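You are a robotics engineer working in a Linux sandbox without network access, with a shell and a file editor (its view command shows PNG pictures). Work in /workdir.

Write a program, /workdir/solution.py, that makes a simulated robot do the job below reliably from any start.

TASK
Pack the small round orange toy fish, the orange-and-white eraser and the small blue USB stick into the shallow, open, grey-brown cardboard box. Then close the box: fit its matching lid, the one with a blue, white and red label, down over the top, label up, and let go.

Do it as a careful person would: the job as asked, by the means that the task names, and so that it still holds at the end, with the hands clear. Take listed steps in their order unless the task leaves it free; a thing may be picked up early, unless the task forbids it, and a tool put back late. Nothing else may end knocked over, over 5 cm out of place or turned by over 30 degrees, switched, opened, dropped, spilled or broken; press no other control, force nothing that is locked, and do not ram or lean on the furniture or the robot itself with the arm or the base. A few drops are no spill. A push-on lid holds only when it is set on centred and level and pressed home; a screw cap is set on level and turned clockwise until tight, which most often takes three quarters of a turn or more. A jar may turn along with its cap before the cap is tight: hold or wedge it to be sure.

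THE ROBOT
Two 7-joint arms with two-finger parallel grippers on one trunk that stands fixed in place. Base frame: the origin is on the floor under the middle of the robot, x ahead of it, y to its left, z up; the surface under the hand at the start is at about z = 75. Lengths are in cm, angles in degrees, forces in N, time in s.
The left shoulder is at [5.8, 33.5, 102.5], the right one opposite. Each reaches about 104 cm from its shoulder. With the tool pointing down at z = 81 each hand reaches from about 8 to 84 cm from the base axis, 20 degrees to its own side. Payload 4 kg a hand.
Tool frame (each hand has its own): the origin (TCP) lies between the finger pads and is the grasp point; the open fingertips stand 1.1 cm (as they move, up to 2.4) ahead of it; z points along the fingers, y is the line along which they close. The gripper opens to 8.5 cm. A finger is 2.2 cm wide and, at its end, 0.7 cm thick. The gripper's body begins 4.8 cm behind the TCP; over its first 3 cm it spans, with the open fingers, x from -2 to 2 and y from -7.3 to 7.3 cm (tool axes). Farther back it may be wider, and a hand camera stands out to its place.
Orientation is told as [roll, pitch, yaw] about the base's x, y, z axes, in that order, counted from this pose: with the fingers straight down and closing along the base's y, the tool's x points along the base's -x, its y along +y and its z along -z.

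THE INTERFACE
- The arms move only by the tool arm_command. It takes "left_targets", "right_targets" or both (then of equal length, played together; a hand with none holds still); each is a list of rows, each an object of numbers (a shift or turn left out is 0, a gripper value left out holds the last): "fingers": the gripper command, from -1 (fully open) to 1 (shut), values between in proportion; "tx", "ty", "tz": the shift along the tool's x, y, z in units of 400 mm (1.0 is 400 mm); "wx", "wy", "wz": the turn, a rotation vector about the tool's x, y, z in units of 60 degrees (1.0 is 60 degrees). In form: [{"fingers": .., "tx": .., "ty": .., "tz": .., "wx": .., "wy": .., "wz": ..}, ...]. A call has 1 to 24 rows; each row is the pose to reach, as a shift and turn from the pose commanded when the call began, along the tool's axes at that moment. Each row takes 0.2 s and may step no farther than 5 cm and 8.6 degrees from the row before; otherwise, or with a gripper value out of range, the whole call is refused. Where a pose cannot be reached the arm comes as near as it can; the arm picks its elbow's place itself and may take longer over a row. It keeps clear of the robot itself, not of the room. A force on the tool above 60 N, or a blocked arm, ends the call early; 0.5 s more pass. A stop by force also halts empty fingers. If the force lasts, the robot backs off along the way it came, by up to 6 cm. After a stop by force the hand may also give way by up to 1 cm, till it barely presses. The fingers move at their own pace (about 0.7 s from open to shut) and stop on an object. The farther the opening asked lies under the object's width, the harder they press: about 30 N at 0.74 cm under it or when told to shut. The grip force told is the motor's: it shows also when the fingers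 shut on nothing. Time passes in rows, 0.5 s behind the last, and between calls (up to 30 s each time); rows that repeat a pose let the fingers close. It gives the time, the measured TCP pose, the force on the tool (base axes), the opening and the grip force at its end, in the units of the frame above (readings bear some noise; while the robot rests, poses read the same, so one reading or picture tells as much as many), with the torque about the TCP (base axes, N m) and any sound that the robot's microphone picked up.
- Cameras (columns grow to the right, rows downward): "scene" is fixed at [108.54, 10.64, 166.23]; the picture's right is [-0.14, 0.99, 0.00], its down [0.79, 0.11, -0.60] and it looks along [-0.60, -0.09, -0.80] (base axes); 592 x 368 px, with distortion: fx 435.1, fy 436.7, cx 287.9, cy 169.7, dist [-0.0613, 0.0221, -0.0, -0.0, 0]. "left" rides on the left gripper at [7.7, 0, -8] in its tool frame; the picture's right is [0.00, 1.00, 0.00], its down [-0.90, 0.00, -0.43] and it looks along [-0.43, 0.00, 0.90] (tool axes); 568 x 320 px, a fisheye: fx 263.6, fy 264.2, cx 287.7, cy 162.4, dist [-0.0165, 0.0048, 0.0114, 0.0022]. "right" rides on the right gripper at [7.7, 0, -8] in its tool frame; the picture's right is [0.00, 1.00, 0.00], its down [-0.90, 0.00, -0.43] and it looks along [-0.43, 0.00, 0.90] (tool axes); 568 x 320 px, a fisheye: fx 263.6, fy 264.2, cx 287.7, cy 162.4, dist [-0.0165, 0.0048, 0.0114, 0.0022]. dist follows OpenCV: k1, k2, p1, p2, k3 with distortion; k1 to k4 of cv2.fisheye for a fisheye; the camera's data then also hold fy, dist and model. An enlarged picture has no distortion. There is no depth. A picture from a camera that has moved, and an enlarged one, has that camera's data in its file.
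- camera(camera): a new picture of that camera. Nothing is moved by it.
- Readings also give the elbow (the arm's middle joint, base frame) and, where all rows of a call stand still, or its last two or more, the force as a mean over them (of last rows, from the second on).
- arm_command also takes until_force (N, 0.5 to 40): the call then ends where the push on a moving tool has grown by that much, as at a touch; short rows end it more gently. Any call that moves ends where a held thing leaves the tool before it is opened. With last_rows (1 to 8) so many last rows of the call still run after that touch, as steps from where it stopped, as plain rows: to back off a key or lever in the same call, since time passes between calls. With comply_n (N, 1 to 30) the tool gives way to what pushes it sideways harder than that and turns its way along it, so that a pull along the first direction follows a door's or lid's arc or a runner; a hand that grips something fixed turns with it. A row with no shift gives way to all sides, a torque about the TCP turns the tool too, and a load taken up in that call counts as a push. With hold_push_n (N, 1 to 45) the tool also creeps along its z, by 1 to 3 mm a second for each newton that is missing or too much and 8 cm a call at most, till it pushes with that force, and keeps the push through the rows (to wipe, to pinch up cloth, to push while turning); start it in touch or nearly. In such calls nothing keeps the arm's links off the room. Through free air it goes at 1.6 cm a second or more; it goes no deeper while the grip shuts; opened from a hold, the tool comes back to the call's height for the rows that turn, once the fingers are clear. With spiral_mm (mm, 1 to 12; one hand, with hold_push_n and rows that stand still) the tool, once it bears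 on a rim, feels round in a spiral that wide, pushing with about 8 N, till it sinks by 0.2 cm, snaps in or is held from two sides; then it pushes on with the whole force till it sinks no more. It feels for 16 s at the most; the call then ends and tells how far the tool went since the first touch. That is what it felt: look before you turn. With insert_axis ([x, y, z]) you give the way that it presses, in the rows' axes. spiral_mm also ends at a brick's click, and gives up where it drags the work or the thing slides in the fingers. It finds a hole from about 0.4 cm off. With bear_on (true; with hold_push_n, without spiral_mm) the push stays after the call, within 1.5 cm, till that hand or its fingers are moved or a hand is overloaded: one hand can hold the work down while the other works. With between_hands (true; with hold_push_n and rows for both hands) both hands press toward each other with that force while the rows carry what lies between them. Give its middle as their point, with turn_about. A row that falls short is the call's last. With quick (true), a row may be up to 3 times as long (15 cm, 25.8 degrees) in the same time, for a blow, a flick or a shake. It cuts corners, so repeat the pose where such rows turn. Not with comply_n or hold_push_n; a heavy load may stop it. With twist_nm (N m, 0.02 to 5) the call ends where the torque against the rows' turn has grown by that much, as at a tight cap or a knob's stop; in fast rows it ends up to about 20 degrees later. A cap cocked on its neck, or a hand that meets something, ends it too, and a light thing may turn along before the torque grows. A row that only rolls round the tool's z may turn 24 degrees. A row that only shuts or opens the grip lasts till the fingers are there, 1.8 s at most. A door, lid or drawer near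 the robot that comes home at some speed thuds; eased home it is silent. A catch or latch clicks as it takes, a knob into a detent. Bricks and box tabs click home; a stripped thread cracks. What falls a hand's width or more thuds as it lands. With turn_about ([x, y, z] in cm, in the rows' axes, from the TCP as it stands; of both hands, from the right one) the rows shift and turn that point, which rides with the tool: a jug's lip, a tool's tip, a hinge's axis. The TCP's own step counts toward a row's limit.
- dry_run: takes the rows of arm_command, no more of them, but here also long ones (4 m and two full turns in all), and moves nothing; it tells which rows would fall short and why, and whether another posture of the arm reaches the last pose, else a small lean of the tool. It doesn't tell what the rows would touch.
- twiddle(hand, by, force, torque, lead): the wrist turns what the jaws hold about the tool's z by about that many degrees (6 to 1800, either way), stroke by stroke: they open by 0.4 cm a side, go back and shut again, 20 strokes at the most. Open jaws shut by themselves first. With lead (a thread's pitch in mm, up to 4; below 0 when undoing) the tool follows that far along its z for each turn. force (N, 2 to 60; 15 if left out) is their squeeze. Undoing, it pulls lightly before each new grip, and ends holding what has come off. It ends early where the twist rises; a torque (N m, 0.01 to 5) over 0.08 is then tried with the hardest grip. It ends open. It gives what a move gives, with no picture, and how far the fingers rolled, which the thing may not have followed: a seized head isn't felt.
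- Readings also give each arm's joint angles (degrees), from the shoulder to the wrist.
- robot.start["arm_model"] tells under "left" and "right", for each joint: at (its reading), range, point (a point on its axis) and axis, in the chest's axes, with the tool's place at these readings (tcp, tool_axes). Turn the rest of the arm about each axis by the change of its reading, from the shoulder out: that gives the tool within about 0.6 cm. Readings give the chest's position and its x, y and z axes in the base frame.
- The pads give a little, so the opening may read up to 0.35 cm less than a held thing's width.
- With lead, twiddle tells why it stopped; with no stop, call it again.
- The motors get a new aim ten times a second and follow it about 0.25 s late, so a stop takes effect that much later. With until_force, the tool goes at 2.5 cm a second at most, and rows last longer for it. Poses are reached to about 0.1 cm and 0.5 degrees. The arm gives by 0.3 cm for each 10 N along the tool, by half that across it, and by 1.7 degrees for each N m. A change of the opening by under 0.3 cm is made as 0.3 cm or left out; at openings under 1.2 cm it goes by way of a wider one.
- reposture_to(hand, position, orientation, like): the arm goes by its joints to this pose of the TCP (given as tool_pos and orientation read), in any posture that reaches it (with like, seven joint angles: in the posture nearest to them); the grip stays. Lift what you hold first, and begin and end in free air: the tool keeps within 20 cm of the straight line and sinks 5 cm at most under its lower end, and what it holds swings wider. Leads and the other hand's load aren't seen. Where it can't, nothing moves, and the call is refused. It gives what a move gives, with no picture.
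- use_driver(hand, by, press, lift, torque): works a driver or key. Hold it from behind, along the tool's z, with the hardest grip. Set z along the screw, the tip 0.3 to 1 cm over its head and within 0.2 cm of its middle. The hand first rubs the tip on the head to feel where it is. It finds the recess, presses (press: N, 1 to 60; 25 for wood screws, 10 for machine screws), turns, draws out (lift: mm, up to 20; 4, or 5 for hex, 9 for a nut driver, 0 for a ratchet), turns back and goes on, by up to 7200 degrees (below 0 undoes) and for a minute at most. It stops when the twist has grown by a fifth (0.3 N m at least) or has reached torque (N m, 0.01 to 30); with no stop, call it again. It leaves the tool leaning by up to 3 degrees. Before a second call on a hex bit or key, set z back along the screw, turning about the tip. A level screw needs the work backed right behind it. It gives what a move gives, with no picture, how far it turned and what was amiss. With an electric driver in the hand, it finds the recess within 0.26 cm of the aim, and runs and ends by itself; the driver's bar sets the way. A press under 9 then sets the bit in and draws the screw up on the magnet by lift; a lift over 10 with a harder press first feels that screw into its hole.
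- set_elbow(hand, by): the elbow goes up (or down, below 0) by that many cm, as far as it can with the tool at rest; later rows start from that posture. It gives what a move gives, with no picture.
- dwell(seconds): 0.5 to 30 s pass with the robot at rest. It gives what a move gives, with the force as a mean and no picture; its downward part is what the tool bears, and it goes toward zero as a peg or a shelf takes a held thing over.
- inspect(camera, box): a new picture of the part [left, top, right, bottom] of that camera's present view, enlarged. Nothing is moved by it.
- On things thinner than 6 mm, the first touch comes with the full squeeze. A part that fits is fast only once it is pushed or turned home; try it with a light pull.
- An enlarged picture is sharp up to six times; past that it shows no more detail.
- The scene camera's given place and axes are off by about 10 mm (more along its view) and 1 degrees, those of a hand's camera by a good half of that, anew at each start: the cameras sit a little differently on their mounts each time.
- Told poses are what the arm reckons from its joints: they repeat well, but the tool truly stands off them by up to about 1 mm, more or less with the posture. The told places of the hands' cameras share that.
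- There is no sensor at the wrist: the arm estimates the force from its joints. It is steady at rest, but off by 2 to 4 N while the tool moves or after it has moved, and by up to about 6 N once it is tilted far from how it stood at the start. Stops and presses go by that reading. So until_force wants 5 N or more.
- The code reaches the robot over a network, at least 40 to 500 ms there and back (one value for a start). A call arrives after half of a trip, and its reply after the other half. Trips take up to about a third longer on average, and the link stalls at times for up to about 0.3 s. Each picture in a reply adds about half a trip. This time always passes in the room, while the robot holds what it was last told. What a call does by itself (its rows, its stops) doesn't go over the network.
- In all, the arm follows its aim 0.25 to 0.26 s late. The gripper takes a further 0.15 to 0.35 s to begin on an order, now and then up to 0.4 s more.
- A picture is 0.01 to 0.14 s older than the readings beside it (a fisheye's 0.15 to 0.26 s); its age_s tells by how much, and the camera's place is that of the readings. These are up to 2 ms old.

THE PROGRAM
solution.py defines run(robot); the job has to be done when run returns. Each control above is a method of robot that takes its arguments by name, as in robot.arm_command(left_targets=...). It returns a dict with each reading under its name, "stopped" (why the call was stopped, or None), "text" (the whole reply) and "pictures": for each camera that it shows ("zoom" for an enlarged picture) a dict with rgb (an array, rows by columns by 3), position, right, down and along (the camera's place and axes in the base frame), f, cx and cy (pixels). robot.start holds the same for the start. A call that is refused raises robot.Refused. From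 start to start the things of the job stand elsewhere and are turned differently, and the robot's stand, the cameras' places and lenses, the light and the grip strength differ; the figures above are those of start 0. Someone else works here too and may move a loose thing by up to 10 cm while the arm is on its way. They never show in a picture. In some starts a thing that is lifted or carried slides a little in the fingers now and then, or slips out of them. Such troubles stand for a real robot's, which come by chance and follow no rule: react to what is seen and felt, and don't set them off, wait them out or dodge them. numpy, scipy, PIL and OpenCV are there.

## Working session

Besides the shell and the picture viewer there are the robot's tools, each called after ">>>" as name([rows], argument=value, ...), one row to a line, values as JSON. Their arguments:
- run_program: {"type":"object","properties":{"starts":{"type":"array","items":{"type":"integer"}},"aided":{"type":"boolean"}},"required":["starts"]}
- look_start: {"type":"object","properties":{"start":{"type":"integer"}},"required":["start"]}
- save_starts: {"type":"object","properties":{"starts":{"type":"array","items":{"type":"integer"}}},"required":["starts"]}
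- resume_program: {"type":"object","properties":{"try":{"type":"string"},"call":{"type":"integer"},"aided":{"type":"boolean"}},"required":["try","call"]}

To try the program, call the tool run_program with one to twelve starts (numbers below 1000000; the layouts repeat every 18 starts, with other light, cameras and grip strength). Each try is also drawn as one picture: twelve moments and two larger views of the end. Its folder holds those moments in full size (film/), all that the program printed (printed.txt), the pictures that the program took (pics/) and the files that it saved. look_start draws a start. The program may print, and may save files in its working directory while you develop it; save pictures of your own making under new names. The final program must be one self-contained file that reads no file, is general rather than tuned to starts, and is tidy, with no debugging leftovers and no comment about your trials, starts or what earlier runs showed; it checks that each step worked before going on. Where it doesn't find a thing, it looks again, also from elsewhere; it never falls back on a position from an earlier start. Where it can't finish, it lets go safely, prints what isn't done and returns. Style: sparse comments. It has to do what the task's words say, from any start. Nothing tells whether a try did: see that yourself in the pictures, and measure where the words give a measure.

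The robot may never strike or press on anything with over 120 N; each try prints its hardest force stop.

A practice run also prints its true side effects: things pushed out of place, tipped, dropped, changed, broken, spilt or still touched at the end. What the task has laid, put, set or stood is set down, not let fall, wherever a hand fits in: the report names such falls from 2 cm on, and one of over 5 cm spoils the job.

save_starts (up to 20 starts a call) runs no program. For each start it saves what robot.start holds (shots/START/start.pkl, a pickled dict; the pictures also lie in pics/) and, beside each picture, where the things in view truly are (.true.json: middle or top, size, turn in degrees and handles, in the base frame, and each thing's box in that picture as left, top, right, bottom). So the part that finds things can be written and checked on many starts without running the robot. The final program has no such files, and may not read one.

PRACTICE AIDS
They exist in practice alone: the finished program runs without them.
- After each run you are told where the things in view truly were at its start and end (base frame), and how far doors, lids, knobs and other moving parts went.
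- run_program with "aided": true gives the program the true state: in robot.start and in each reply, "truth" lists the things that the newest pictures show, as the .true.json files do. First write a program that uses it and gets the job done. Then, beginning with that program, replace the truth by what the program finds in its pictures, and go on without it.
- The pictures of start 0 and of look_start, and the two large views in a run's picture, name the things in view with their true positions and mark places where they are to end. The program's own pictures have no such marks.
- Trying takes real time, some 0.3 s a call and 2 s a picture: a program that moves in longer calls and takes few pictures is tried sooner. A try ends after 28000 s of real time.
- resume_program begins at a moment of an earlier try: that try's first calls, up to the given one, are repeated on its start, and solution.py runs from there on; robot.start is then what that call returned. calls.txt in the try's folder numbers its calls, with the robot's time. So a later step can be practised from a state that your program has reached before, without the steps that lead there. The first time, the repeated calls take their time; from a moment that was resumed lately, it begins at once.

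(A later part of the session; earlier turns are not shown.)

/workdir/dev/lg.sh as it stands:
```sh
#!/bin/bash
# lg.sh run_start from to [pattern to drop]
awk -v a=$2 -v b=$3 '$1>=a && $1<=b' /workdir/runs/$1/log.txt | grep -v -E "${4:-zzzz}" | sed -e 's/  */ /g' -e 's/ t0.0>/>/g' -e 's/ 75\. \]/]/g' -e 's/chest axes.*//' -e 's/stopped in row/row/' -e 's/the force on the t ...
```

```bash
cd /workdir; W=200 dev/lg.sh 017_start10 130 335 'ASKEW|locate|dry|deliver|ROUGH|find_item|TRUTH (fish|usb|era)|two call' | head -60
```

```text
 131.5 pick -> G(<[67.08 38.39 77.54] y20.0> o4.2 [6.4 1.8])
 131.5 > place [ left USB stick G(<[67.08 38.39 77.54] y20.0> o4.2 [6.4 1.8])]
 133.2 plan_place [ left USB stick G(<[67.08 38.39 77.54] y20.0> o4.2 [6.4 1.8]) <[ 45.55 -16.86] y129.0> toy fish=S([ 44.55 -11.79] y-129 m1.1) eraser=S([ 48.6 -19.01] y0 m0.8)] -> <[ 41.17 -14.63 77
 139.8 fit_block [[vleft23] <[ 45.55 -16.86] y129.0> BOX KNOWN] -> Fit(<[ 45.57 -16.67] y129.0> sh[0.83] sl0.023 good)
 139.8 box_unmoved [ left] -> True
 146.9 set_down [ left <[ 41.17 -14.63 77.84] y-1.9> 2.00] -> True
 146.9 place -> None
 149.2 packed toy fish=S([ 44.57 -11.78] y-128 m1.0) eraser=S([ 48.64 -19.02] y0 m0.8) USB stick=S([ 41.19 -14.72] y0 m0.6)
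 158.0 fit_block [[vright25] <[ 53.09 -40.35] y174.0> LID KNOWN] -> Fit(<[ 53.09 -40.34] y174.0> sh[0.86] sl0.022 good)
 168.0 plan_lid [ <[ 53.09 -40.34] y174.0> <[ 45.57 -16.74] y128.5> []] -> [1 [<[ 45.09 -40.34] y174.0> <[ 45.09 -40.34] y174.0>]]
 168.0 > slide_lid [ [<[ 45.09 -40.34] y174.0> <[ 45.09 -40.34] y174.0>]]
 173.6 fit_block [[vright29] <[ 53.09 -40.34] y174.0> LID HELD] -> Fit(<[ 53.14 -40.33 75.1 ] y174.1 t0.5> sh[0.84] sl0.022 good)
 173.6 fit_block [[vright29] <[ 53.14 -40.33] y174.1> LID KNOWN] -> Fit(<[ 53.12 -40.35] y174.2> sh[0.81] sl0.022 good)
 173.6 lid_unmoved [ [right]] -> True
 175.7 FULL row 8 (right hand): forcees on the row's line, as far along as the tool got
 175.7 STOP call 81: row 8 (right hand): the force on the tool changed by as much as was asked; the commanded pose now l L[37.0, 60.98, 99.93] R[53.18, -40.33, 77.95] w8.51,8.51
 178.1 touch_lid [ right -108.28] -> 76.85
 180.8 slide_lid -> None
 182.9 TRUTH lid ([45.4, -40.5, 75.9], 174.0, 0)
 182.9 fit_block [[vright30] <[ 45.42 -40.42] y174.0> LID KNOWN] -> Fit(<[ 45.42 -40.42] y174.0> sh[0.84] sl0.023 good)
 193.7 plan_lid [ <[ 45.42 -40.42] y174.0> <[ 45.57 -16.75] y128.6> []] -> [1 []]
 193.7 > put_lid_on [ 1]
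 205.7 NOT ARRIVED left <[ 46.37 -31.34 85.81] y84.0 t22.0> <[ 46.25 -31.44 86.21] y84.3 t22.4> q[44.3, 62.9, -23.9, 43.5, 6.9, 58.9, 40.6] 
 207.1 fit_block [[vleft34 vright35] <[ 45.42 -40.42] y174.0> LID HELD] -> Fit(<[ 45.46 -40.45 75.08] y174.2 t0.6> sh[0.83 0.89] sl0.014 good)
 207.1 fit_block [[vleft34 vright35] <[ 45.46 -40.45] y174.2> LID KNOWN] -> Fit(<[ 45.45 -40.45] y174.2> sh[0.69 0.87] sl0.015 good)
 207.1 lid_unmoved [ left=1 right=-1] -> True
 215.1 take [] -> True
 220.2 TRUTH lid ([41.3, -11.2, 81.4], 128.0, 1)
 220.2 fit_block [[vleft36 vright37] <[ 41.2 -11.28 80.2 ] y128.6> LID HELD] -> Fit(<[ 41.25 -11.13 80.48] y128.6 t2.2> sh[0.51 0.64] sl0.016 good)
 220.2 fit_block [[vleft36 vright37] <[ 45.57 -16.75] y128.6> BOX KNOWN] -> Fit(<[ 45.48 -17.02] y129.3> sh[0.62 0.51] sl0.089 good)
 220.2 see_past_lid [ ] -> True
 220.2 > fit_over [ <[ 45.48 -17.02 78.8 ] y39.3> [ 45.48 -17.02]]
 223.4 STOP call 106: row 5 (right hand): the force on the tool changed by as much as was asked; the commanded pose now l L[48.29, -7.64, 80.88] R[35.21, -16.54, 80.33] w8.51,8.51
 226.0 fit_over -> False
 229.4 TRUTH lid ([38.3, -6.7, 80.3], 129.0, 6)
 229.4 fit_block [[vleft38 vright39] <[ 41.05 -11.6 80.2 ] y129.3> LID HELD] -> Fit(<[ 40.89 -11.67 80.31] y129.0 t0.9> sh[0.19 0.07] sl0.048 BAD)
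 229.4 see_past_lid [ ] -> False
 229.4 > put_back [ ]
 234.3 STOP call 112: row 2 (left hand): force L[44.77, -20.61, 80.61] R[38.14, -34.89, 82.02] w8.51,8.51
 235.7 put_back -> None
 238.6 put_lid_on -> True
 245.7 NOT ARRIVED left <[ 37. 61. 100.] y90.0> <[58.73 72.97 96.46] y77.1 t6.2> q[-36.4, 69.7, -19.6, 2.4, 22.0, 113.7, 139.6] 
 252.4 NOT ARRIVED right <[ 45.45 -44.07 97.96] y-90.0 t10.0> <[ 42.61 -28.65 97.44] y-106.0 t8.7> q[-34.0, 78.8, -124.8, 99.5, -118.4, -117.4, 175.4] 
 254.6 NOT ARRIVED right <[ 45.45 -44.07 97.96] y-90.0 t10.0> <[ 42.61 -28.65 97.45] y-106.0 t8.7> q[-34.0, 78.8, -124.8, 99.5, -118.4, -117.4, 175.4] 
 255.7 REPOSTURE {'hand': 'right', 'position': [45.447363152957784, -44.065271921382546, 97.95555811897809], 'orientation': [0.0, 10.000000000000002, -89.98639256461935], 'like': [0, 30, 0, 80, 0, 70,
 268.3 TRUTH box ([43.8, -25.7, 76.9], -64.0, 0)
 268.3 TRUTH lid ([41.3, -27.8, 79.7], 160.0, 0)
 274.7 plan_lid [ <[ 41.25 -27.77 78.82] y159.7 t0.5> <[ 45.48 -17.02] y129.3> []] -> [0 []]
 274.7 > put_lid_on [ 0]
 285.4 fit_block [[vleft45 vright46] <[ 41.25 -27.77 78.82] y159.7 t0.5> LID HELD] -> Fit(<[ 41.2 -27.82 78.84] y160.5 t0.6> sh[0.67 0.41] sl0.021 good)
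 285.4 lid_unmoved [ left=1 right=-1] -> True
 293.0 take [] -> True
 296.7 TRUTH lid ([40.0, -21.5, 81.1], 129.0, 1)
 296.7 fit_block [[vleft47 vright48] <[ 40.06 -21.45 80.2 ] y129.3> LID HELD] -> Fit(<[ 39.95 -21.51 80.22] y130.6 t0.6> sh[0.67 0.33] sl0.016 good)
 296.7 fit_block [[vleft47 vright48] <[ 45.48 -17.02] y129.3> BOX KNOWN] -> Fit(<[ 45.44 -17.03] y129.3> sh[0.01 0.01] sl1.270 BAD)
 296.7 see_past_lid [ ] -> False
 296.7 > put_back [ ]
 304.2 put_back -> None
 307.5 put_lid_on -> True
 314.4 NOT ARRIVED left <[ 37. 61. 100.] y90.0> <[53.02 65.18 99.98] y80.3 t0.3> q[-42.2, 39.3, -16.2, 59.8, 10.1, 82.3, 127.9] 
```

```bash
cd /workdir; wc src/*.py; cat src/d_arms.py
```

```text
  117   417  3104 src/a_head.py
   85   441  4170 src/b_view.py
  266  1696 13350 src/c_find.py
  178   931  8173 src/d_arms.py
  182  1166  8969 src/e_plan.py
  172  1008  8672 src/f_eyes.py
   97   417  4240 src/g_pack.py
   63   377  3299 src/g_zhold.py
  165   840  7579 src/h_close.py
 1325  7293 61556 total
WRIST_BACK = 31.0
EASY_STRETCH, FULL_STRETCH = 68.0, 72.0
CLEAR_Z = TABLE + 10.0


def tool_turn(yaw, lean=0.0):
    """Fingers down; a lean tips them toward the camera's side and so raises the camera."""
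    return spin(yaw) @ turn([0.0, lean, 0.0]) @ TOOL_DOWN


def finger_command(width):
    return float(np.clip(1 - 2 * width / OPEN, -1, 1))


def between(start, end, step, angle_step, around=0.0):
    """Poses on the straight way to end, with the yaw kept within 180 degrees of around."""
    flip = TOOL_DOWN if start.R[2, 2] < 0 else np.eye(3)
    yaws = [around + wrap(pose.yaw - around) for pose in (start, end)]
    tilts = [turn_of(spin(-yaw) @ pose.R @ flip) for yaw, pose in zip(yaws, (start, end))]
    angle = np.linalg.norm(tilts[1] - tilts[0] + (yaws[1] - yaws[0]) * UP)
    count = int(max(1, np.ceil(np.linalg.norm(end.p - start.p) / step), np.ceil(angle / angle_step)))
    return [
        Pose(
            start.p + u * (end.p - start.p),
            spin(yaws[0] + u * (yaws[1] - yaws[0])) @ turn(tilts[0] + u * (tilts[1] - tilts[0])) @ flip,
        )
        for u in np.arange(1, count + 1) / count
    ]


class Arms:
    """Moves the hands to poses in the base frame and keeps track of what was commanded."""

    def __init__(self, robot):
        self.robot, self.reading, self.gripping = robot, robot.start, set()
        self.aim = {hand: self.pose(hand) for hand in SIDE}
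        chest, model = np.array(robot.start["chest position"]), robot.start["arm_model"]
        self.shoulder = {hand: chest + model[hand]["point"][1] for hand in SIDE}

    def pose(self, hand):
        angles = Rotation.from_euler("xyz", self.reading[f"{hand}_orientation"], degrees=True)
        return Pose(np.array(self.reading[f"{hand}_tool_pos"], float), angles.as_matrix() @ TOOL_DOWN)

    def width(self, hand):
        return self.reading[f"{hand}_width"]

    def stretch(self, hand, p, R=TOOL_DOWN):
        return np.linalg.norm(p - WRIST_BACK * R[:, 2] - self.shoulder[hand], axis=-1)

    def wrist_roll(self, hand, p, yaw):
        """The yaw counted from where the last joint ends, in the direction in which it is free."""
        return (SIDE[hand] * (yaw - heading(p - self.shoulder[hand]))) % 360

    def yaw_for_roll(self, hand, p, roll):
        return heading(p - self.shoulder[hand]) + SIDE[hand] * roll

    def drawn_in(self, hand, pose):
        while self.stretch(hand, pose.p, pose.R) > FULL_STRETCH - 1:
            pose = pose.shifted(0.5 * level_unit(self.shoulder[hand] - pose.p))
        return pose

    def rows(self, paths, width=None):
        fingers = {} if width is None else {"fingers": finger_command(width)}
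        targets = {}
        for hand, path in paths.items():
            steps = [self.aim[hand].inverse() @ pose for pose in path]
            values = [np.concatenate([step.p / 40, turn_of(step.R) / 60]).tolist() for step in steps]
            targets[f"{hand}_targets"] = [dict(zip(("tx", "ty", "tz", "wx", "wy", "wz"), v), **fingers) for v in values]
        return targets

    def reachable(self, paths):
        return "fall short" not in self.robot.dry_run(**self.rows(paths))["text"]

    def follow(self, paths, width=None, **options):
        """Play the paths together; False if the robot stopped on the way."""
        for first in range(0, len(next(iter(paths.values()))), 24):
            part = {hand: path[first : first + 24] for hand, path in paths.items()}
            self.reading = self.robot.arm_command(**self.rows(part, width), **options)
            if self.reading["stopped"]:
                self.aim.update({hand: self.stopped_at(hand, path) for hand, path in part.items()})
                return False
            self.aim.update({hand: path[-1] for hand, path in part.items()})
        return True

    def stopped_at(self, hand, path):
        """The commanded pose after a stop: on the path after a touch, else the measured one."""
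        now = self.pose(hand)
        if "row's line" not in self.reading["stopped"]:
            return now
        return min(self.path(hand, path, 0.03), key=lambda pose: np.linalg.norm(pose.p - now.p))

    def move_both(self, targets, step, rest=0, **options):
        """Move both hands straight to their targets in the same time."""
        count = max(len(self.path(hand, [target], step)) for hand, target in targets.items())
        parts, paths = [*np.arange(1, count + 1) / count] + [1.0] * rest, {}
        for hand, target in targets.items():
            start = self.aim[hand]
            swing = turn_of(start.R.T @ target.R)
            paths[hand] = [Pose(start.p + u * (target.p - start.p), start.R @ turn(u * swing)) for u in parts]
        return self.follow(paths, **options)

    def path(self, hand, targets, step=4.5):
        path = [self.aim[hand]]
        for target in targets:
            path += between(path[-1], target, step, 8.0, 120.0 * SIDE[hand])
        return path[1:]

    def move(self, hand, *targets, step=4.5, rest=0, width=None, **options):
        path = self.path(hand, targets, step)
        return self.follow({hand: path + path[-1:] * rest}, width, **options)

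    def lower(self, hand, target, leeway, step=1.0):
        """Go down until the hand touches; the height left to the target. An early touch may be noise, so try twice."""
        for _ in range(2):
            self.move(hand, target, step=step, until_force=6)
            if (left := self.pose(hand).p[2] - target.p[2]) < leeway:
                break
        return left

    def shut(self, hand):
        self.gripping.add(hand)
        self.follow({hand: [self.aim[hand]] * 2}, 0.0)

    def release(self, hand, width):
        self.gripping.discard(hand)
        self.follow({hand: [self.aim[hand]] * 2}, width)

    def holds(self, hand):
        return hand in self.gripping and self.width(hand) > 0.5

    def arrived(self, hand):
        """In free air the hand comes to rest where it was sent; if not, its reading is the better base."""
        for wait in (False, True):
            if wait:
                self.follow({hand: [self.aim[hand]]})
            error = self.pose(hand).inverse() @ self.aim[hand]
            if np.linalg.norm(error.p) < 0.4 and np.linalg.norm(turn_of(error.R)) < 1.5:
                return True
        self.aim[hand] = self.pose(hand)
        return False

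    def travel(self, hand, target):
        """Go to the target through the free air over the things on the table."""
        for attempt in range(3):
            now = self.aim[hand]
            rise = [now.shifted((CLEAR_Z - now.p[2]) * UP)] if now.p[2] < CLEAR_Z - 1 else []
            self.move(hand, *rise, target, rest=2, width=None if self.holds(hand) else OPEN)
            arrived, flipped = self.arrived(hand), self.reading[f"{hand}_joint angles"][1] < 0
            if attempt == 2 or arrived and not flipped:
                return arrived
            if attempt == 1 or flipped:
                self.reposture(hand, target)

    def reposture(self, hand, target):
        """Take up the usual posture, well over the target. One with the shoulder flipped runs into joint limits."""
        start, end = (self.drawn_in(hand, Pose(at(pose.p, max(pose.p[2], CLEAR_Z + 10)), pose.R)) for pose in (self.aim[hand], target))
        self.move(hand, start)
        angles = Rotation.from_matrix(end.R @ TOOL_DOWN).as_euler("xyz", degrees=True)
        like = [0, 30, 0, 80, 0, 70, self.reading[f"{hand}_joint angles"][6]]
        try:
            self.reading = self.robot.reposture_to(hand=hand, position=end.p.tolist(), orientation=angles.tolist(), like=like)
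        except self.robot.Refused:
            return
        self.aim[hand] = self.pose(hand) if self.reading["stopped"] else end

    def park(self, hand):
        side = SIDE[hand]
        target = Pose(np.array([37.0, 61.0 * side, TABLE + 25]), tool_turn(90.0 * side))
        if apart(self.aim[hand].p, target.p) > 2:
            self.travel(hand, target)

    def nearer_hand(self, spot):
        return min(SIDE, key=lambda hand: apart(spot, self.shoulder[hand]))

    def make_room_for(self, hand):
        self.park("right" if hand == "left" else "left")
```

```bash
cd /workdir; cat src/a_head.py src/g_zhold.py src/h_close.py
```

```text
"""Pack the toy fish, the eraser and the USB stick into the box, then close it with its lid.

The lid is wider than a gripper opens, so it is carried between the open fingers of both hands.
Lengths are in cm, angles in degrees, positions in the base frame.
"""
from dataclasses import dataclass
from itertools import product

import cv2
import numpy as np
from scipy import ndimage
from scipy.optimize import least_squares
from scipy.spatial.transform import Rotation

TABLE = 75.0
BOX = np.array([18.2, 12.2, 3.8])
LID = np.array([19.0, 13.0, 1.9])
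CARD = 0.25
BOX_FLOOR = 0.35
SEATED = TABLE + BOX[2] + CARD - LID[2]
AREA = (28.0, 92.0, -82.0, 62.0)

SIDE = {"left": 1, "right": -1}
UP = np.array([0.0, 0.0, 1.0])
TOOL_DOWN = np.diag([-1.0, 1.0, -1.0])
CAMERA_AT = np.array([7.7, 0.0, -8.0])
OPEN = 8.5


class GiveUp(Exception):
    pass


def turn(vector):
    return Rotation.from_rotvec(vector, degrees=True).as_matrix()


def turn_of(matrix):
    return Rotation.from_matrix(matrix).as_rotvec(degrees=True)


def spin(yaw):
    return turn([0.0, 0.0, yaw])


def heading(vector):
    return float(np.degrees(np.arctan2(vector[1], vector[0])))


def wrap(angle, period=360.0):
    return (angle + period / 2) % period - period / 2


def at(xy, z):
    return np.array([xy[0], xy[1], z], float)


def level_unit(vector):
    return at(vector, 0.0) / np.hypot(vector[0], vector[1])


def apart(a, b):
    return float(np.hypot(a[0] - b[0], a[1] - b[1]))


@dataclass
class Pose:
    p: np.ndarray
    R: np.ndarray

    def __call__(self, points):
        return np.asarray(points, float) @ self.R.T + self.p

    def __matmul__(self, other):
        return Pose(self(other.p), self.R @ other.R)

    def inverse(self):
        back = np.linalg.inv(self.R)
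        return Pose(-back @ self.p, back)

    def shifted(self, by):
        return Pose(self.p + by, self.R)

    def nudged(self, six):
        return self @ Pose(np.asarray(six[:3], float), turn(six[3:]))

    def turned(self, angle):
        return self.nudged([0, 0, 0, 0, 0, angle])

    @property
    def yaw(self):
        """The heading of x; for a tool, which points down, that of -x."""
        return heading(self.R[:, 0] * np.sign(self.R[2, 2]))

    @property
    def tilt(self):
        return float(np.degrees(np.arccos(min(1.0, abs(self.R[2, 2])))))


def rim_points(size, z=0.0):
    edge = np.linspace(-0.5, 0.5, 11)
    return np.array([(*xy, 0) for t in edge for side in (-0.5, 0.5) for xy in ((t, side), (side, t))]) * size + z * UP


def tip_ahead(width):
    """How far the fingertips stand ahead of the TCP at this opening."""
    return float(np.interp(width, [0, 2.6, 3.8, 5.1, 6.4, 8.5], [2.4, 2.38, 2.28, 2.08, 1.8, 1.1]))


def finger_outline(width, side):
    """Points on one finger, in the tool frame, from its tip up to the knuckle."""
    tip, points = tip_ahead(width), []
    for back, half, thick in ((0, 1.1, 0.7), (2.0, 1.2, 1.4), (3.8, 1.4, 2.3), (5.3, 2.0, 3.1)):
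        points += [(x, side * (width / 2 + y), tip - back) for x in (-half, 0, half) for y in (0, thick)]
    return np.array(points)


class Hold:
    """The lid between the open fingers of both hands."""

    def __init__(self, arms, eyes, axis):
        self.arms, self.eyes, self.axis = arms, eyes, axis
        self.frame = clasp_frame(eyes.lid, axis)
        self.lid_in_frame = self.frame.inverse() @ eyes.lid
        self.taken = self.set_on = False

    def take(self):
        arms, low = self.arms, clasp(self.frame, self.axis, CLASP_GAP)
        arms.move_both({hand: tool.shifted(3 * UP) for hand, tool in low.items()}, 2.0)
        arms.move_both(low, 1.0, until_force=7)
        if all(arms.pose(hand).p[2] < tool.p[2] + 0.3 for hand, tool in low.items()):
            self.taken = arms.move_both(clasp(self.frame, self.axis, -SQUEEZE), 0.4, rest=1)
        return self.firm()

    def firm(self):
        """With the lid between them the hands stand farther apart than they were told to."""
        hands = clasp(self.frame, self.axis, -SQUEEZE / 2)
        span = np.linalg.norm(self.arms.pose("left").p - self.arms.pose("right").p)
        return self.taken and span > np.linalg.norm(hands["left"].p - hands["right"].p)

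    def correct(self, lid):
        self.eyes.lid, self.frame = lid, lid @ self.lid_in_frame.inverse()

    def carry(self, targets, step=2.5, rest=0, **options):
        """Take the lid's frame through the targets; False if it was stopped."""
        grips = {hand: self.frame.inverse() @ self.arms.aim[hand] for hand in SIDE}
        path = [self.frame]
        for target in targets:
            path += between(path[-1], target, step, 5.0, 100.0)
        path = path[1:] + path[-1:] * rest
        done = self.arms.follow({hand: [pose @ grip for pose in path] for hand, grip in grips.items()}, **options)
        self.correct(self.arms.aim["right"] @ grips["right"].inverse() @ self.lid_in_frame)
        return done

    def fit_over(self, rim, home):
        """Hook one corner of the lid over the rim, nudge the box square into it, then level and lower the lid."""
        corner = np.where((rim.p - home - [0.3, 0.0, 0.0]) @ rim.R[:, :2] > 0, 1, -1)

        def poses(*steps):
            return [hooked(rim, self.axis, corner, step[:3], step[3]) for step in np.array(steps)]

        self.carry(poses((0.55, 0.55, 0.9, 1.9)), 2.0)
        if not self.carry(poses((0.55, 0.55, -1.05, 1.9)), 0.4, until_force=7) or not self.firm():
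            return False
        nudges = [(-0.35, 0.55), (-0.35, -0.3), (-0.55, -0.3), (-0.55, -0.5)]
        self.carry(poses(*[(x, y, -1.05, 1.9) for x, y in nudges for _ in range(2)]), 0.3)
        # Pushing on keeps the box in this corner, which leaves all the play to the two far walls.
        self.carry(poses((-0.65, -0.6, -0.85, 1.3), (-0.9, -0.8, -0.75, 0.4), (-0.9, -0.8, -0.8, 0)), 0.15)
        self.carry(poses((-0.85, -0.75, -1.5, 0)), 0.25, until_force=7)
        self.eyes.box = Pose(at(self.frame.p, TABLE), self.eyes.box.R)
        self.set_on = True
        return True

    def let_go(self):
        arms = self.arms
        outward = (SQUEEZE + 1.0) * self.taken * level_unit(arms.aim["left"].p - arms.aim["right"].p)
        arms.move_both({hand: arms.aim[hand].shifted(side * outward) for hand, side in SIDE.items()}, 0.5)
        arms.move_both({hand: arms.drawn_in(hand, arms.aim[hand].shifted(9 * UP)) for hand in SIDE}, 3.0)


class Closer:
    """Brings the lid to the box between both hands and fits it on."""

    def __init__(self, arms, eyes):
        self.arms, self.eyes = arms, eyes
        self.clutter = self.rest = self.home = None

    def close(self):
        eyes, barred = self.eyes, []
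        for _ in range(10):
            eyes.find_lid()
            if self.seated():
                if self.press_home():
                    return
                if self.seated():
                    continue
            if eyes.lid.p[2] == TABLE or self.clutter is None:
                self.survey()
            axis, slide = plan_lid(self.arms, eyes.lid, eyes.box, self.clutter, barred)
            if axis is None:
                raise GiveUp("there is no room to take the lid with both hands")
            if slide:
                self.slide_lid(slide)
            elif not self.put_lid_on(axis):
                barred.append(axis)
        raise GiveUp("the lid would not go on")

    def seated(self):
        return abs(self.eyes.lid.p[2] - SEATED) < 0.4 and self.eyes.lid.tilt < 2.0

    def survey(self):
        """Measure the box and map what else stands around it and the lid."""
        eyes, grid = self.eyes, Grid(*AREA, 0.25)
        views = [eyes.last_view] + [eyes.look("right", block.p, 38.0, [20]) for block in (eyes.lid, eyes.box)]
        eyes.find_box("right")
        known = grid.covered(eyes.lid, LID, 1.5) | grid.covered(eyes.box, BOX, 2.2)
        self.clutter = Clutter(views + [eyes.last_view], grid, known)

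    def touch_lid(self, hand, yaw):
        """Set the open fingertips on the middle of the lid; gives the height of its top there."""
        arms, eyes = self.arms, self.eyes
        tool = tool_over(eyes.lid(LID[2] * UP), yaw, 0.0, OPEN, 0.0)
        arms.make_room_for(hand)
        if not arms.travel(hand, arms.drawn_in(hand, tool.shifted(10 * UP))) or not eyes.lid_unmoved([hand]):
            return None
        arms.move(hand, tool.shifted(2 * UP))
        arms.lower(hand, tool.shifted(-1.0 * UP), 1.3, step=0.4)
        return arms.pose(hand).p[2] - tip_ahead(OPEN) if arms.reading["stopped"] else None

    def slide_lid(self, poses):
        """Drag the lid under the fingertips. It follows a turn only while it slides, so the hand circles."""
        arms, lid, goal = self.arms, self.eyes.lid, poses[-1]
        hand = arms.nearer_hand((lid.p + goal.p) / 2)
        top = self.touch_lid(hand, arms.yaw_for_roll(hand, lid.p, 100) - wrap(goal.yaw - lid.yaw) / 2)
        if top is None or abs(top - TABLE - LID[2]) > 0.5:
            return
        path = [arms.aim[hand].shifted(-0.4 * UP)] * 2
        for start, end in zip([lid] + poses, poses):
            now, twist = path[-1], 1.05 * wrap(end.yaw - start.yaw)
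            count = 6 * int(np.ceil(abs(twist) / 14 - 0.1))
            for i in range(count + 1 if count else 0):
                path.append(Pose(now.p + WOBBLE * spin(60.0 * i)[:, 0], spin(twist * i / count) @ now.R))
            path += between(path[-1], Pose(now.p + end.p - start.p, path[-1].R), 1.5, 8.0, 120.0 * SIDE[hand])
        arms.follow({hand: path})
        self.eyes.lid = goal

    def press_home(self):
        """Press the lid down; it is home if its top then lies level, one thickness of card over the rim."""
        arms, eyes = self.arms, self.eyes
        hand = arms.nearer_hand(eyes.lid.p)
        yaws = [eyes.lid.yaw, eyes.lid.yaw + 180]
        top = self.touch_lid(hand, min(yaws, key=lambda yaw: abs(arms.wrist_roll(hand, eyes.lid.p, yaw) - 105)))
        home = top is not None and abs(top - LID[2] - SEATED) < 0.35
        if home:
            arms.move(hand, arms.aim[hand].shifted(-0.6 * UP), step=0.3, rest=2)
        eyes.find_lid()
        return home and self.seated()

    def put_lid_on(self, axis):
        """One go at taking the lid to the box; False if it can't be done with this hold."""
        arms, eyes = self.arms, self.eyes
        hover = clasp(clasp_frame(eyes.lid, axis).shifted(9 * UP), axis, CLASP_GAP)
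        if not all(arms.travel(hand, arms.drawn_in(hand, hover[hand])) for hand in ("right", "left")):
            return False
        if not eyes.lid_unmoved(SIDE):
            return True
        frame, seat = clasp_frame(eyes.lid, axis), clasp_frame(eyes.box, axis)
        lifted = Pose(at(frame.p, max(CARRY_Z, frame.p[2] + 2.5)), spin(frame.yaw))
        way = [frame, lifted, *between(lifted, Pose(at(seat.p, CARRY_Z), seat.R), 8.0, 20.0, 100.0)]
        if not arms.reachable({hand: [clasp(pose, axis, 0.0)[hand] for pose in way] for hand in SIDE}):
            return False
        if eyes.lid.p[2] == TABLE:
            self.rest = eyes.lid
        hold = Hold(arms, eyes, axis)
        try:
            if hold.take():
                hold.carry([lifted])
                self.deliver(hold)
        finally:
            if hold.firm() and not hold.set_on:
                self.put_back(hold)
            hold.let_go()
        return True

    def deliver(self, hold):
        eyes = self.eyes
        for _ in range(3):
            hold.carry([self.beside_box(hold.axis)], rest=2)
            if not hold.firm() or not self.see_past_lid(hold):
                return
            self.home = self.home or eyes.box
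            if hold.fit_over(clasp_frame(eyes.box, hold.axis).shifted(BOX[2] * UP), self.home.p) or not hold.firm():
                return
            hold.carry([Pose(at(hold.frame.p, CARRY_Z), spin(hold.frame.yaw))])

    def beside_box(self, axis):
        """Where to hold the lid, over the table and in reach, so that both cameras see a part of the box."""
        seat = clasp_frame(self.eyes.box, axis)

        def cost(pose):
            stretch = max(self.arms.stretch(hand, tool.p, tool.R) for hand, tool in clasp(pose, axis, 0).items())
            inland = self.clutter.grid.lookup(self.clutter.inland, [pose.p])[0]
            return pose.p[0] / 16 + 2 * max(stretch - 70, 0) + max(4 - inland, 0)

        return min((Pose(at(seat([0, side * 7.0, 0]), CARRY_Z), seat.R) for side in (1, -1)), key=cost)

    def see_past_lid(self, hold):
        """Measure the held lid and the box in the same pictures, so that the cameras' errors cancel."""
        eyes = self.eyes
        views = [eyes.view(hand) for hand in SIDE]
        lid = fit_block(views, eyes.lid, LID, HELD)
        if not lid.good:
            return False
        hold.correct(lid.pose)
        for view in views:
            view.hide(lid.pose(rim_points(LID, LID[2])), 6)
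        box = best_fit(fit_block(views, eyes.box, BOX, spread) for spread in (KNOWN, ROUGH))
        if box.good:
            eyes.box = box.pose
        return box.good

    def put_back(self, hold):
        rest = clasp_frame(self.rest or self.eyes.lid, hold.axis)
        hold.carry([Pose(at(pose.p, CARRY_Z), spin(pose.yaw)) for pose in (hold.frame, rest)])
        hold.carry([rest], 0.6, until_force=6)


def run(robot):
    arms = Arms(robot)
    eyes = Eyes(robot, arms)
    packer, closed = Packer(arms, eyes), False
    try:
        eyes.get_bearings()
        for item in ITEMS * 2:
            if item not in eyes.packed:
                packer.pack(item)
        if len(eyes.packed) == len(ITEMS):
            Closer(arms, eyes).close()
            closed = True
    except (GiveUp, robot.Refused) as error:
        print(f"Stopped: {error}")
    for hand in SIDE:
        arms.park(hand)
    left = [f"the {item.name} is not packed" for item in ITEMS if item not in eyes.packed]
    print("Done." if closed else "Not done: " + "; ".join(left + ["the box is not closed."]))
```

```bash
cd /workdir; cat src/e_plan.py src/g_pack.py
```

```text
CLASP_LEAN = 22.0
CLASP_HEIGHT = 1.2
CLASP_GAP = 1.2
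SQUEEZE = 0.55
WOBBLE = 1.2
CARRY_Z = TABLE + 5.2


class Clutter:
    """Distances to whatever stands on the table, and to the table's edge."""

    def __init__(self, views, grid, ignored):
        self.grid = grid
        free = np.zeros(grid.shape, bool)
        for view in views:
            rgb, seen = view.from_above(grid, TABLE)
            free |= bare(rgb) & seen
        free = cv2.morphologyEx(free.astype(np.uint8), cv2.MORPH_OPEN, grid.disc(0.5))
        labels, _ = ndimage.label(free)
        wide = free * (np.bincount(labels.ravel())[labels] * grid.step**2 > 100)
        table = np.zeros(grid.shape, np.uint8)
        if wide.any():
            cv2.fillConvexPoly(table, cv2.convexHull(cv2.findNonZero(wide)), 1)
        self.inland = ndimage.distance_transform_edt(table) * grid.step
        self.taken = ndimage.binary_opening((self.inland > 0.8) & (free == 0) & ~ignored, np.ones((2, 2)))

    def distances(self, extra=False):
        taken = self.taken | extra
        if not taken.any():
            return np.full(self.grid.shape, 99.0)
        return (ndimage.distance_transform_edt(~taken) - ndimage.distance_transform_edt(taken)) * self.grid.step


def both_fingers(width):
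    return np.vstack([finger_outline(width, side) for side in (1, -1)])


def strain(stretch):
    return np.where(stretch > FULL_STRETCH, np.inf, 0.15 * np.maximum(stretch - EASY_STRETCH, 0) ** 2)


def tool_over(spot, yaw, lean, width, gap):
    """The tool with its fingertips' middle over the spot, and their lowest corner gap above it."""
    R = tool_turn(yaw, lean)
    tip = spot + (gap + 1.1 * np.sin(np.radians(lean))) * UP
    return Pose(tip - tip_ahead(width) * R[:, 2], R)


@dataclass
class Grasp:
    tool: Pose
    opening: float
    room: np.ndarray  # that the item takes along the tool's x and y


def plan_pick(arms, hand, item, seen, clutter, box, blocked):
    """A grasp with room for the fingers: across the item or, in a tight spot, along it."""
    if item is FISH:
        ways = [(twist, 0.0, item.room, abs(twist) / 40) for twist in range(-60, 61, 20)]
    else:
        ways = [(twist, shift, item.room, abs(twist) / 15 + abs(shift)) for twist in (-8, 0, 8) for shift in (-1, 0, 1)]
        ways.append((90, item.tail / 2, np.array([item.patch[1], item.patch[0] + item.tail]), 2.5))
    grid, options = clutter.grid, []
    free = clutter.distances(grid.covered(box, BOX))
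    for (twist, shift, room, cost), flip, lean in product(ways, (0, 180), (0, 12, 24)):
        tool = tool_over(seen.pose([shift, 0, 0]), seen.pose.yaw + flip + twist, lean, room[1], item.gap)
        roll = arms.wrist_roll(hand, tool.p, tool.yaw)
        clearance = grid.lookup(free, tool(both_fingers(room[1] + 1.2)), 9.0).min()
        cost += 3 * max(0.0, 1.0 - clearance) + lean / 8 + roll / 400 + strain(arms.stretch(hand, tool.p, tool.R))
        cost += sum(5 for other in blocked if apart(other.p, tool.p) < 2.5 and abs(wrap(other.yaw - tool.yaw, 180)) < 25)
        if 5 < roll < 250 and np.isfinite(cost):
            options.append((cost, Grasp(tool, min(OPEN, room[1] + np.clip(0.8 + clearance, 1.2, 2.4)), room)))
    return min(options, key=lambda option: option[0])[1] if options else None


def plan_place(arms, hand, item, grasp, box, packed):
    """A free place on the box's floor, toward one end, where the fingers fit between the walls."""
    length, width = grasp.room
    spots = Grid(-7, 7.1, -3.5, 3.6, 0.5).xy.reshape(-1, 2)
    held = product(np.linspace(-0.5, 0.5, 7) * length, np.linspace(-0.5, 0.5, 5) * width, [tip_ahead(width)])
    body = np.vstack([both_fingers(width + 1.0), list(held)])
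    others = [
        box.inverse()(seen.pose([along, 0, 0]))[:2]
        for other, seen in packed.items()
        for along in np.linspace(-1, 1, 7) * (other.room[0] / 2 - 1.3)
    ]
    best = (np.inf, None)
    for roll, lean in product(range(10, 250, 10), (0, 12, 24, 32)):
        tool = tool_over(np.zeros(3), arms.yaw_for_roll(hand, box.p, roll), lean, width, item.gap - 0.05)
        points = tool(body)
        points = spots[:, None] + (points[points[:, 2] < BOX[2] + 0.6] @ box.R)[:, :2]
        clearance = (BOX[:2] / 2 - CARD - np.abs(points)).min((1, 2))
        if others:
            clearance = np.minimum(clearance, np.linalg.norm(points[:, :, None] - others, axis=-1).min((1, 2)) - 1.4)
        places = box(np.column_stack([spots, np.full(len(spots), BOX_FLOOR)])) + tool.p
        turning = abs(roll - arms.wrist_roll(hand, box.p, arms.aim[hand].yaw))
        cost = 6 * np.maximum(0.9 - clearance, 0) - 0.25 * np.abs(spots[:, 0]) + turning / 200
        cost = cost + abs(lean - grasp.tool.tilt) / 8 + strain(arms.stretch(hand, places + 7 * UP, tool.R))
        if cost.min() < best[0]:
            best = (cost.min(), Pose(places[cost.argmin()], tool.R))
    return best[1]


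def clasp_frame(block, axis):
    """The block's frame, turned so that its long (0) or short (1) axis points to the left hand."""
    quarter = axis if abs(wrap(block.yaw + 90 * axis - 100)) <= 90 else axis + 2
    return block.turned(90 * quarter)


def clasp(frame, axis, gap):
    """Both hands, leaning outward, with their open fingertips gap cm off opposite sides of the lid."""
    hands = {}
    for hand, side in SIDE.items():
        R = tool_turn(90 - 90 * side, CLASP_LEAN)
        contact = np.array([side * (LID[axis] / 2 + gap), 0.0, CLASP_HEIGHT])
        hands[hand] = frame @ Pose(contact - R @ [1.1, 0.0, tip_ahead(OPEN)], R)
    return hands


def clasp_cost(arms, block, axis, shifts, grid, room, least):
    """How awkward the two-handed hold is with the block shifted by each of shifts."""
    frame = clasp_frame(block, axis)
    cost, clearance = ((wrap(frame.yaw - 100)) / 55) ** 4, np.inf
    for hand, tool in clasp(frame, axis, CLASP_GAP).items():
        fingers = tool(both_fingers(OPEN))
        clearance = np.minimum(clearance, grid.lookup(room, fingers + shifts[:, None], 0.0).min(1))
        cost = cost + strain(arms.stretch(hand, tool.p + shifts + 6 * UP, tool.R))
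        cost = cost + 20 * (not 10 < arms.wrist_roll(hand, tool.p + shifts.mean(0), tool.yaw) < 300)
    return np.where(clearance < least, np.inf, cost + 0.6 * np.clip(2.0 - clearance, 0, 3))


def slide_is_clear(poses, grid, room):
    """The lid keeps its distance from other things, or at least comes no nearer than it was."""
    rim = rim_points(LID)
    least = min(1.0, grid.lookup(room, poses[0](rim)).min() - 0.3)
    for start, end in zip(poses, poses[1:]):
        turning = abs(wrap(end.yaw - start.yaw)) > 1
        points = [pose(rim) for pose in between(start, end, 2.0, 8.0, start.yaw)]
        if grid.lookup(room, points).min() < (max(least, 0.4) + WOBBLE if turning else least):
            return False
    return True


def plan_lid(arms, lid, box, clutter, barred):
    """Choose the axis to hold the lid by, and the poses to slide it through first, if any."""
    grid, still = clutter.grid, np.zeros((1, 3))
    room = clutter.distances(grid.covered(box, BOX))
    at_box = [clasp_cost(arms, box, axis, still, grid, clutter.distances(), -99)[0] + 30 * barred.count(axis) for axis in (0, 1)]
    on_table = lid.p[2] == TABLE
    options = [
        (at_box[axis] + clasp_cost(arms, lid, axis, still, grid, room, least)[0] + extra, axis, None)
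        for axis, (least, extra) in product((0, 1), ((0.6, 0), (-99, 20)))
    ]
    shifts = Grid(-20, 20.1, -24, 36.1, 2.0).xy.reshape(-1, 2)
    shifts = np.column_stack([shifts, np.zeros(len(shifts))])
    shifts = shifts[grid.lookup(clutter.inland, lid.p + shifts) > 4.5]
    overhang = np.maximum(8.0 - grid.lookup(clutter.inland, lid.p + shifts), 0)
    for axis, angle in product((0, 1), range(-105, 106, 15)):
        if on_table and len(shifts):
            turned = lid.turned(angle)
            cost = at_box[axis] + clasp_cost(arms, turned, axis, shifts, grid, room, 1.5)
            cost += 2.0 + overhang + np.linalg.norm(shifts, axis=1) / 10 + abs(angle) / 40 + 0.5 * (angle != 0)
            options += [(cost[i], axis, turned.shifted(shifts[i])) for i in np.flatnonzero(np.isfinite(cost))]
    for cost, axis, goal in sorted(options, key=lambda option: option[0]):
        if not np.isfinite(cost):
            break
        if goal is None:
            return axis, []
        for corner in (Pose(goal.p, lid.R), Pose(lid.p, goal.R)):
            if slide_is_clear([lid, corner, goal], grid, room):
                return axis, [corner, goal]
    return None, []


def hooked(rim, axis, corner, offset, rise):
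    """The lid with one inner corner at an offset from the box's corner, sloping up by rise along both sides."""
    lid, box = ((size[[axis, 1 - axis]] / 2) for size in (LID, BOX))
    slope = np.degrees(rise / (2 * lid)) * corner
    R = turn([-slope[1], slope[0], 0.0])
    return rim @ Pose(at(corner * (box + offset[:2]), offset[2]) - R @ at(corner * (lid - CARD), 0.0), R)


class Packer:
    """Puts the small things into the box, one hand at a time."""

    def __init__(self, arms, eyes):
        self.arms, self.eyes = arms, eyes
        self.blocked = []

    def pack(self, item):
        arms, eyes = self.arms, self.eyes
        for _ in range(6):
            seen = eyes.find_item(item)
            if seen is None:
                return
            eyes.spots[item] = seen.p
            if eyes.in_box(seen.p):
                eyes.packed[item] = seen
                return
            hand = eyes.last_view.camera
            grasp = self.pick(hand, item, seen)
            if grasp is None:
                continue
            try:
                self.place(hand, item, grasp)
            finally:
                if arms.holds(hand):
                    self.set_down(hand, grasp.tool, np.inf)
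            eyes.check_box(hand)
            if item in eyes.packed:
                return

    def pick(self, hand, item, seen):
        """Grip the item after a last look from just above it; gives the grasp if it holds."""
        arms, eyes = self.arms, self.eyes
        views = [eyes.last_view]
        for _ in range(3):
            grid = Grid.around(seen.p, 14, 0.2)
            clutter = Clutter(views, grid, grid.covered(seen.pose, item.room, 0.7))
            grasp = plan_pick(arms, hand, item, seen, clutter, eyes.box, self.blocked)
            if grasp is None:
                return None
            above = arms.drawn_in(hand, grasp.tool.shifted(7 * UP))
            if len(views) > 1 and apart(above.p, arms.aim[hand].p) < 1.5 and abs(wrap(above.yaw - arms.aim[hand].yaw)) < 25:
                break
            if not arms.travel(hand, above):
                self.blocked.append(grasp.tool)
                return None
            views = [views[-1], eyes.view(hand)]
            grid = Grid.around(seen.p, 8, 0.08)
            found = item_patches(views[-1], item, grid, grid.covered(eyes.box, BOX, 0.5))
            seen = next((again for again in found if apart(again.p, seen.p) < 2 and again.misfit < 4), None)
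            if seen is None:
                self.blocked.append(grasp.tool)
                return None
        arms.move(hand, above, rest=2, width=grasp.opening)
        if arms.lower(hand, grasp.tool, 0.4) < 0.4:
            if arms.reading["stopped"]:
                arms.move(hand, arms.aim[hand].shifted(0.15 * UP))
            arms.shut(hand)
            if 0.6 * grasp.room[1] < arms.width(hand) < grasp.room[1] + 1.0:
                return grasp
            arms.release(hand, grasp.opening)
        self.blocked.append(grasp.tool)
        arms.move(hand, above)
        return None

    def place(self, hand, item, grasp):
        """Carry the item to the box and set it down there, unless it slips out on the way."""
        arms, eyes = self.arms, self.eyes
        arms.move(hand, arms.drawn_in(hand, arms.aim[hand].shifted(6.3 * UP)), step=2.0)
        for _ in range(4):
            tool = plan_place(arms, hand, item, grasp, eyes.box, eyes.packed)
            if tool is None:
                raise GiveUp("the box is out of reach")
            droop = 0.5 * grasp.room[0] * np.sin(np.radians(abs(tool.tilt - grasp.tool.tilt)))
            if arms.holds(hand):
                arms.move(hand, tool.shifted((6.0 + droop) * UP), step=3.0, rest=2)
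            eyes.spots[item] = arms.pose(hand).p
            if not arms.holds(hand):
                return
            if arms.arrived(hand) and eyes.box_unmoved(hand) and self.set_down(hand, tool, 2.0):
                return
            eyes.find_box(hand)
        raise GiveUp(f"the {item.name} can't be set down in the box")

    def set_down(self, hand, tool, leeway):
        """Lower the hand until the item touches, and let go if that is within leeway of the expected height."""
        arms = self.arms
        if apart(arms.aim[hand].p, tool.p) > 0.5:
            arms.travel(hand, arms.drawn_in(hand, tool.shifted(7 * UP)))
        above = arms.aim[hand]
        down = arms.lower(hand, tool, min(leeway, 1.0)) < leeway or not arms.holds(hand)
        if down:
            arms.release(hand, min(OPEN, arms.width(hand) + 1.0))
        arms.move(hand, above, step=2.0)
        return down
```

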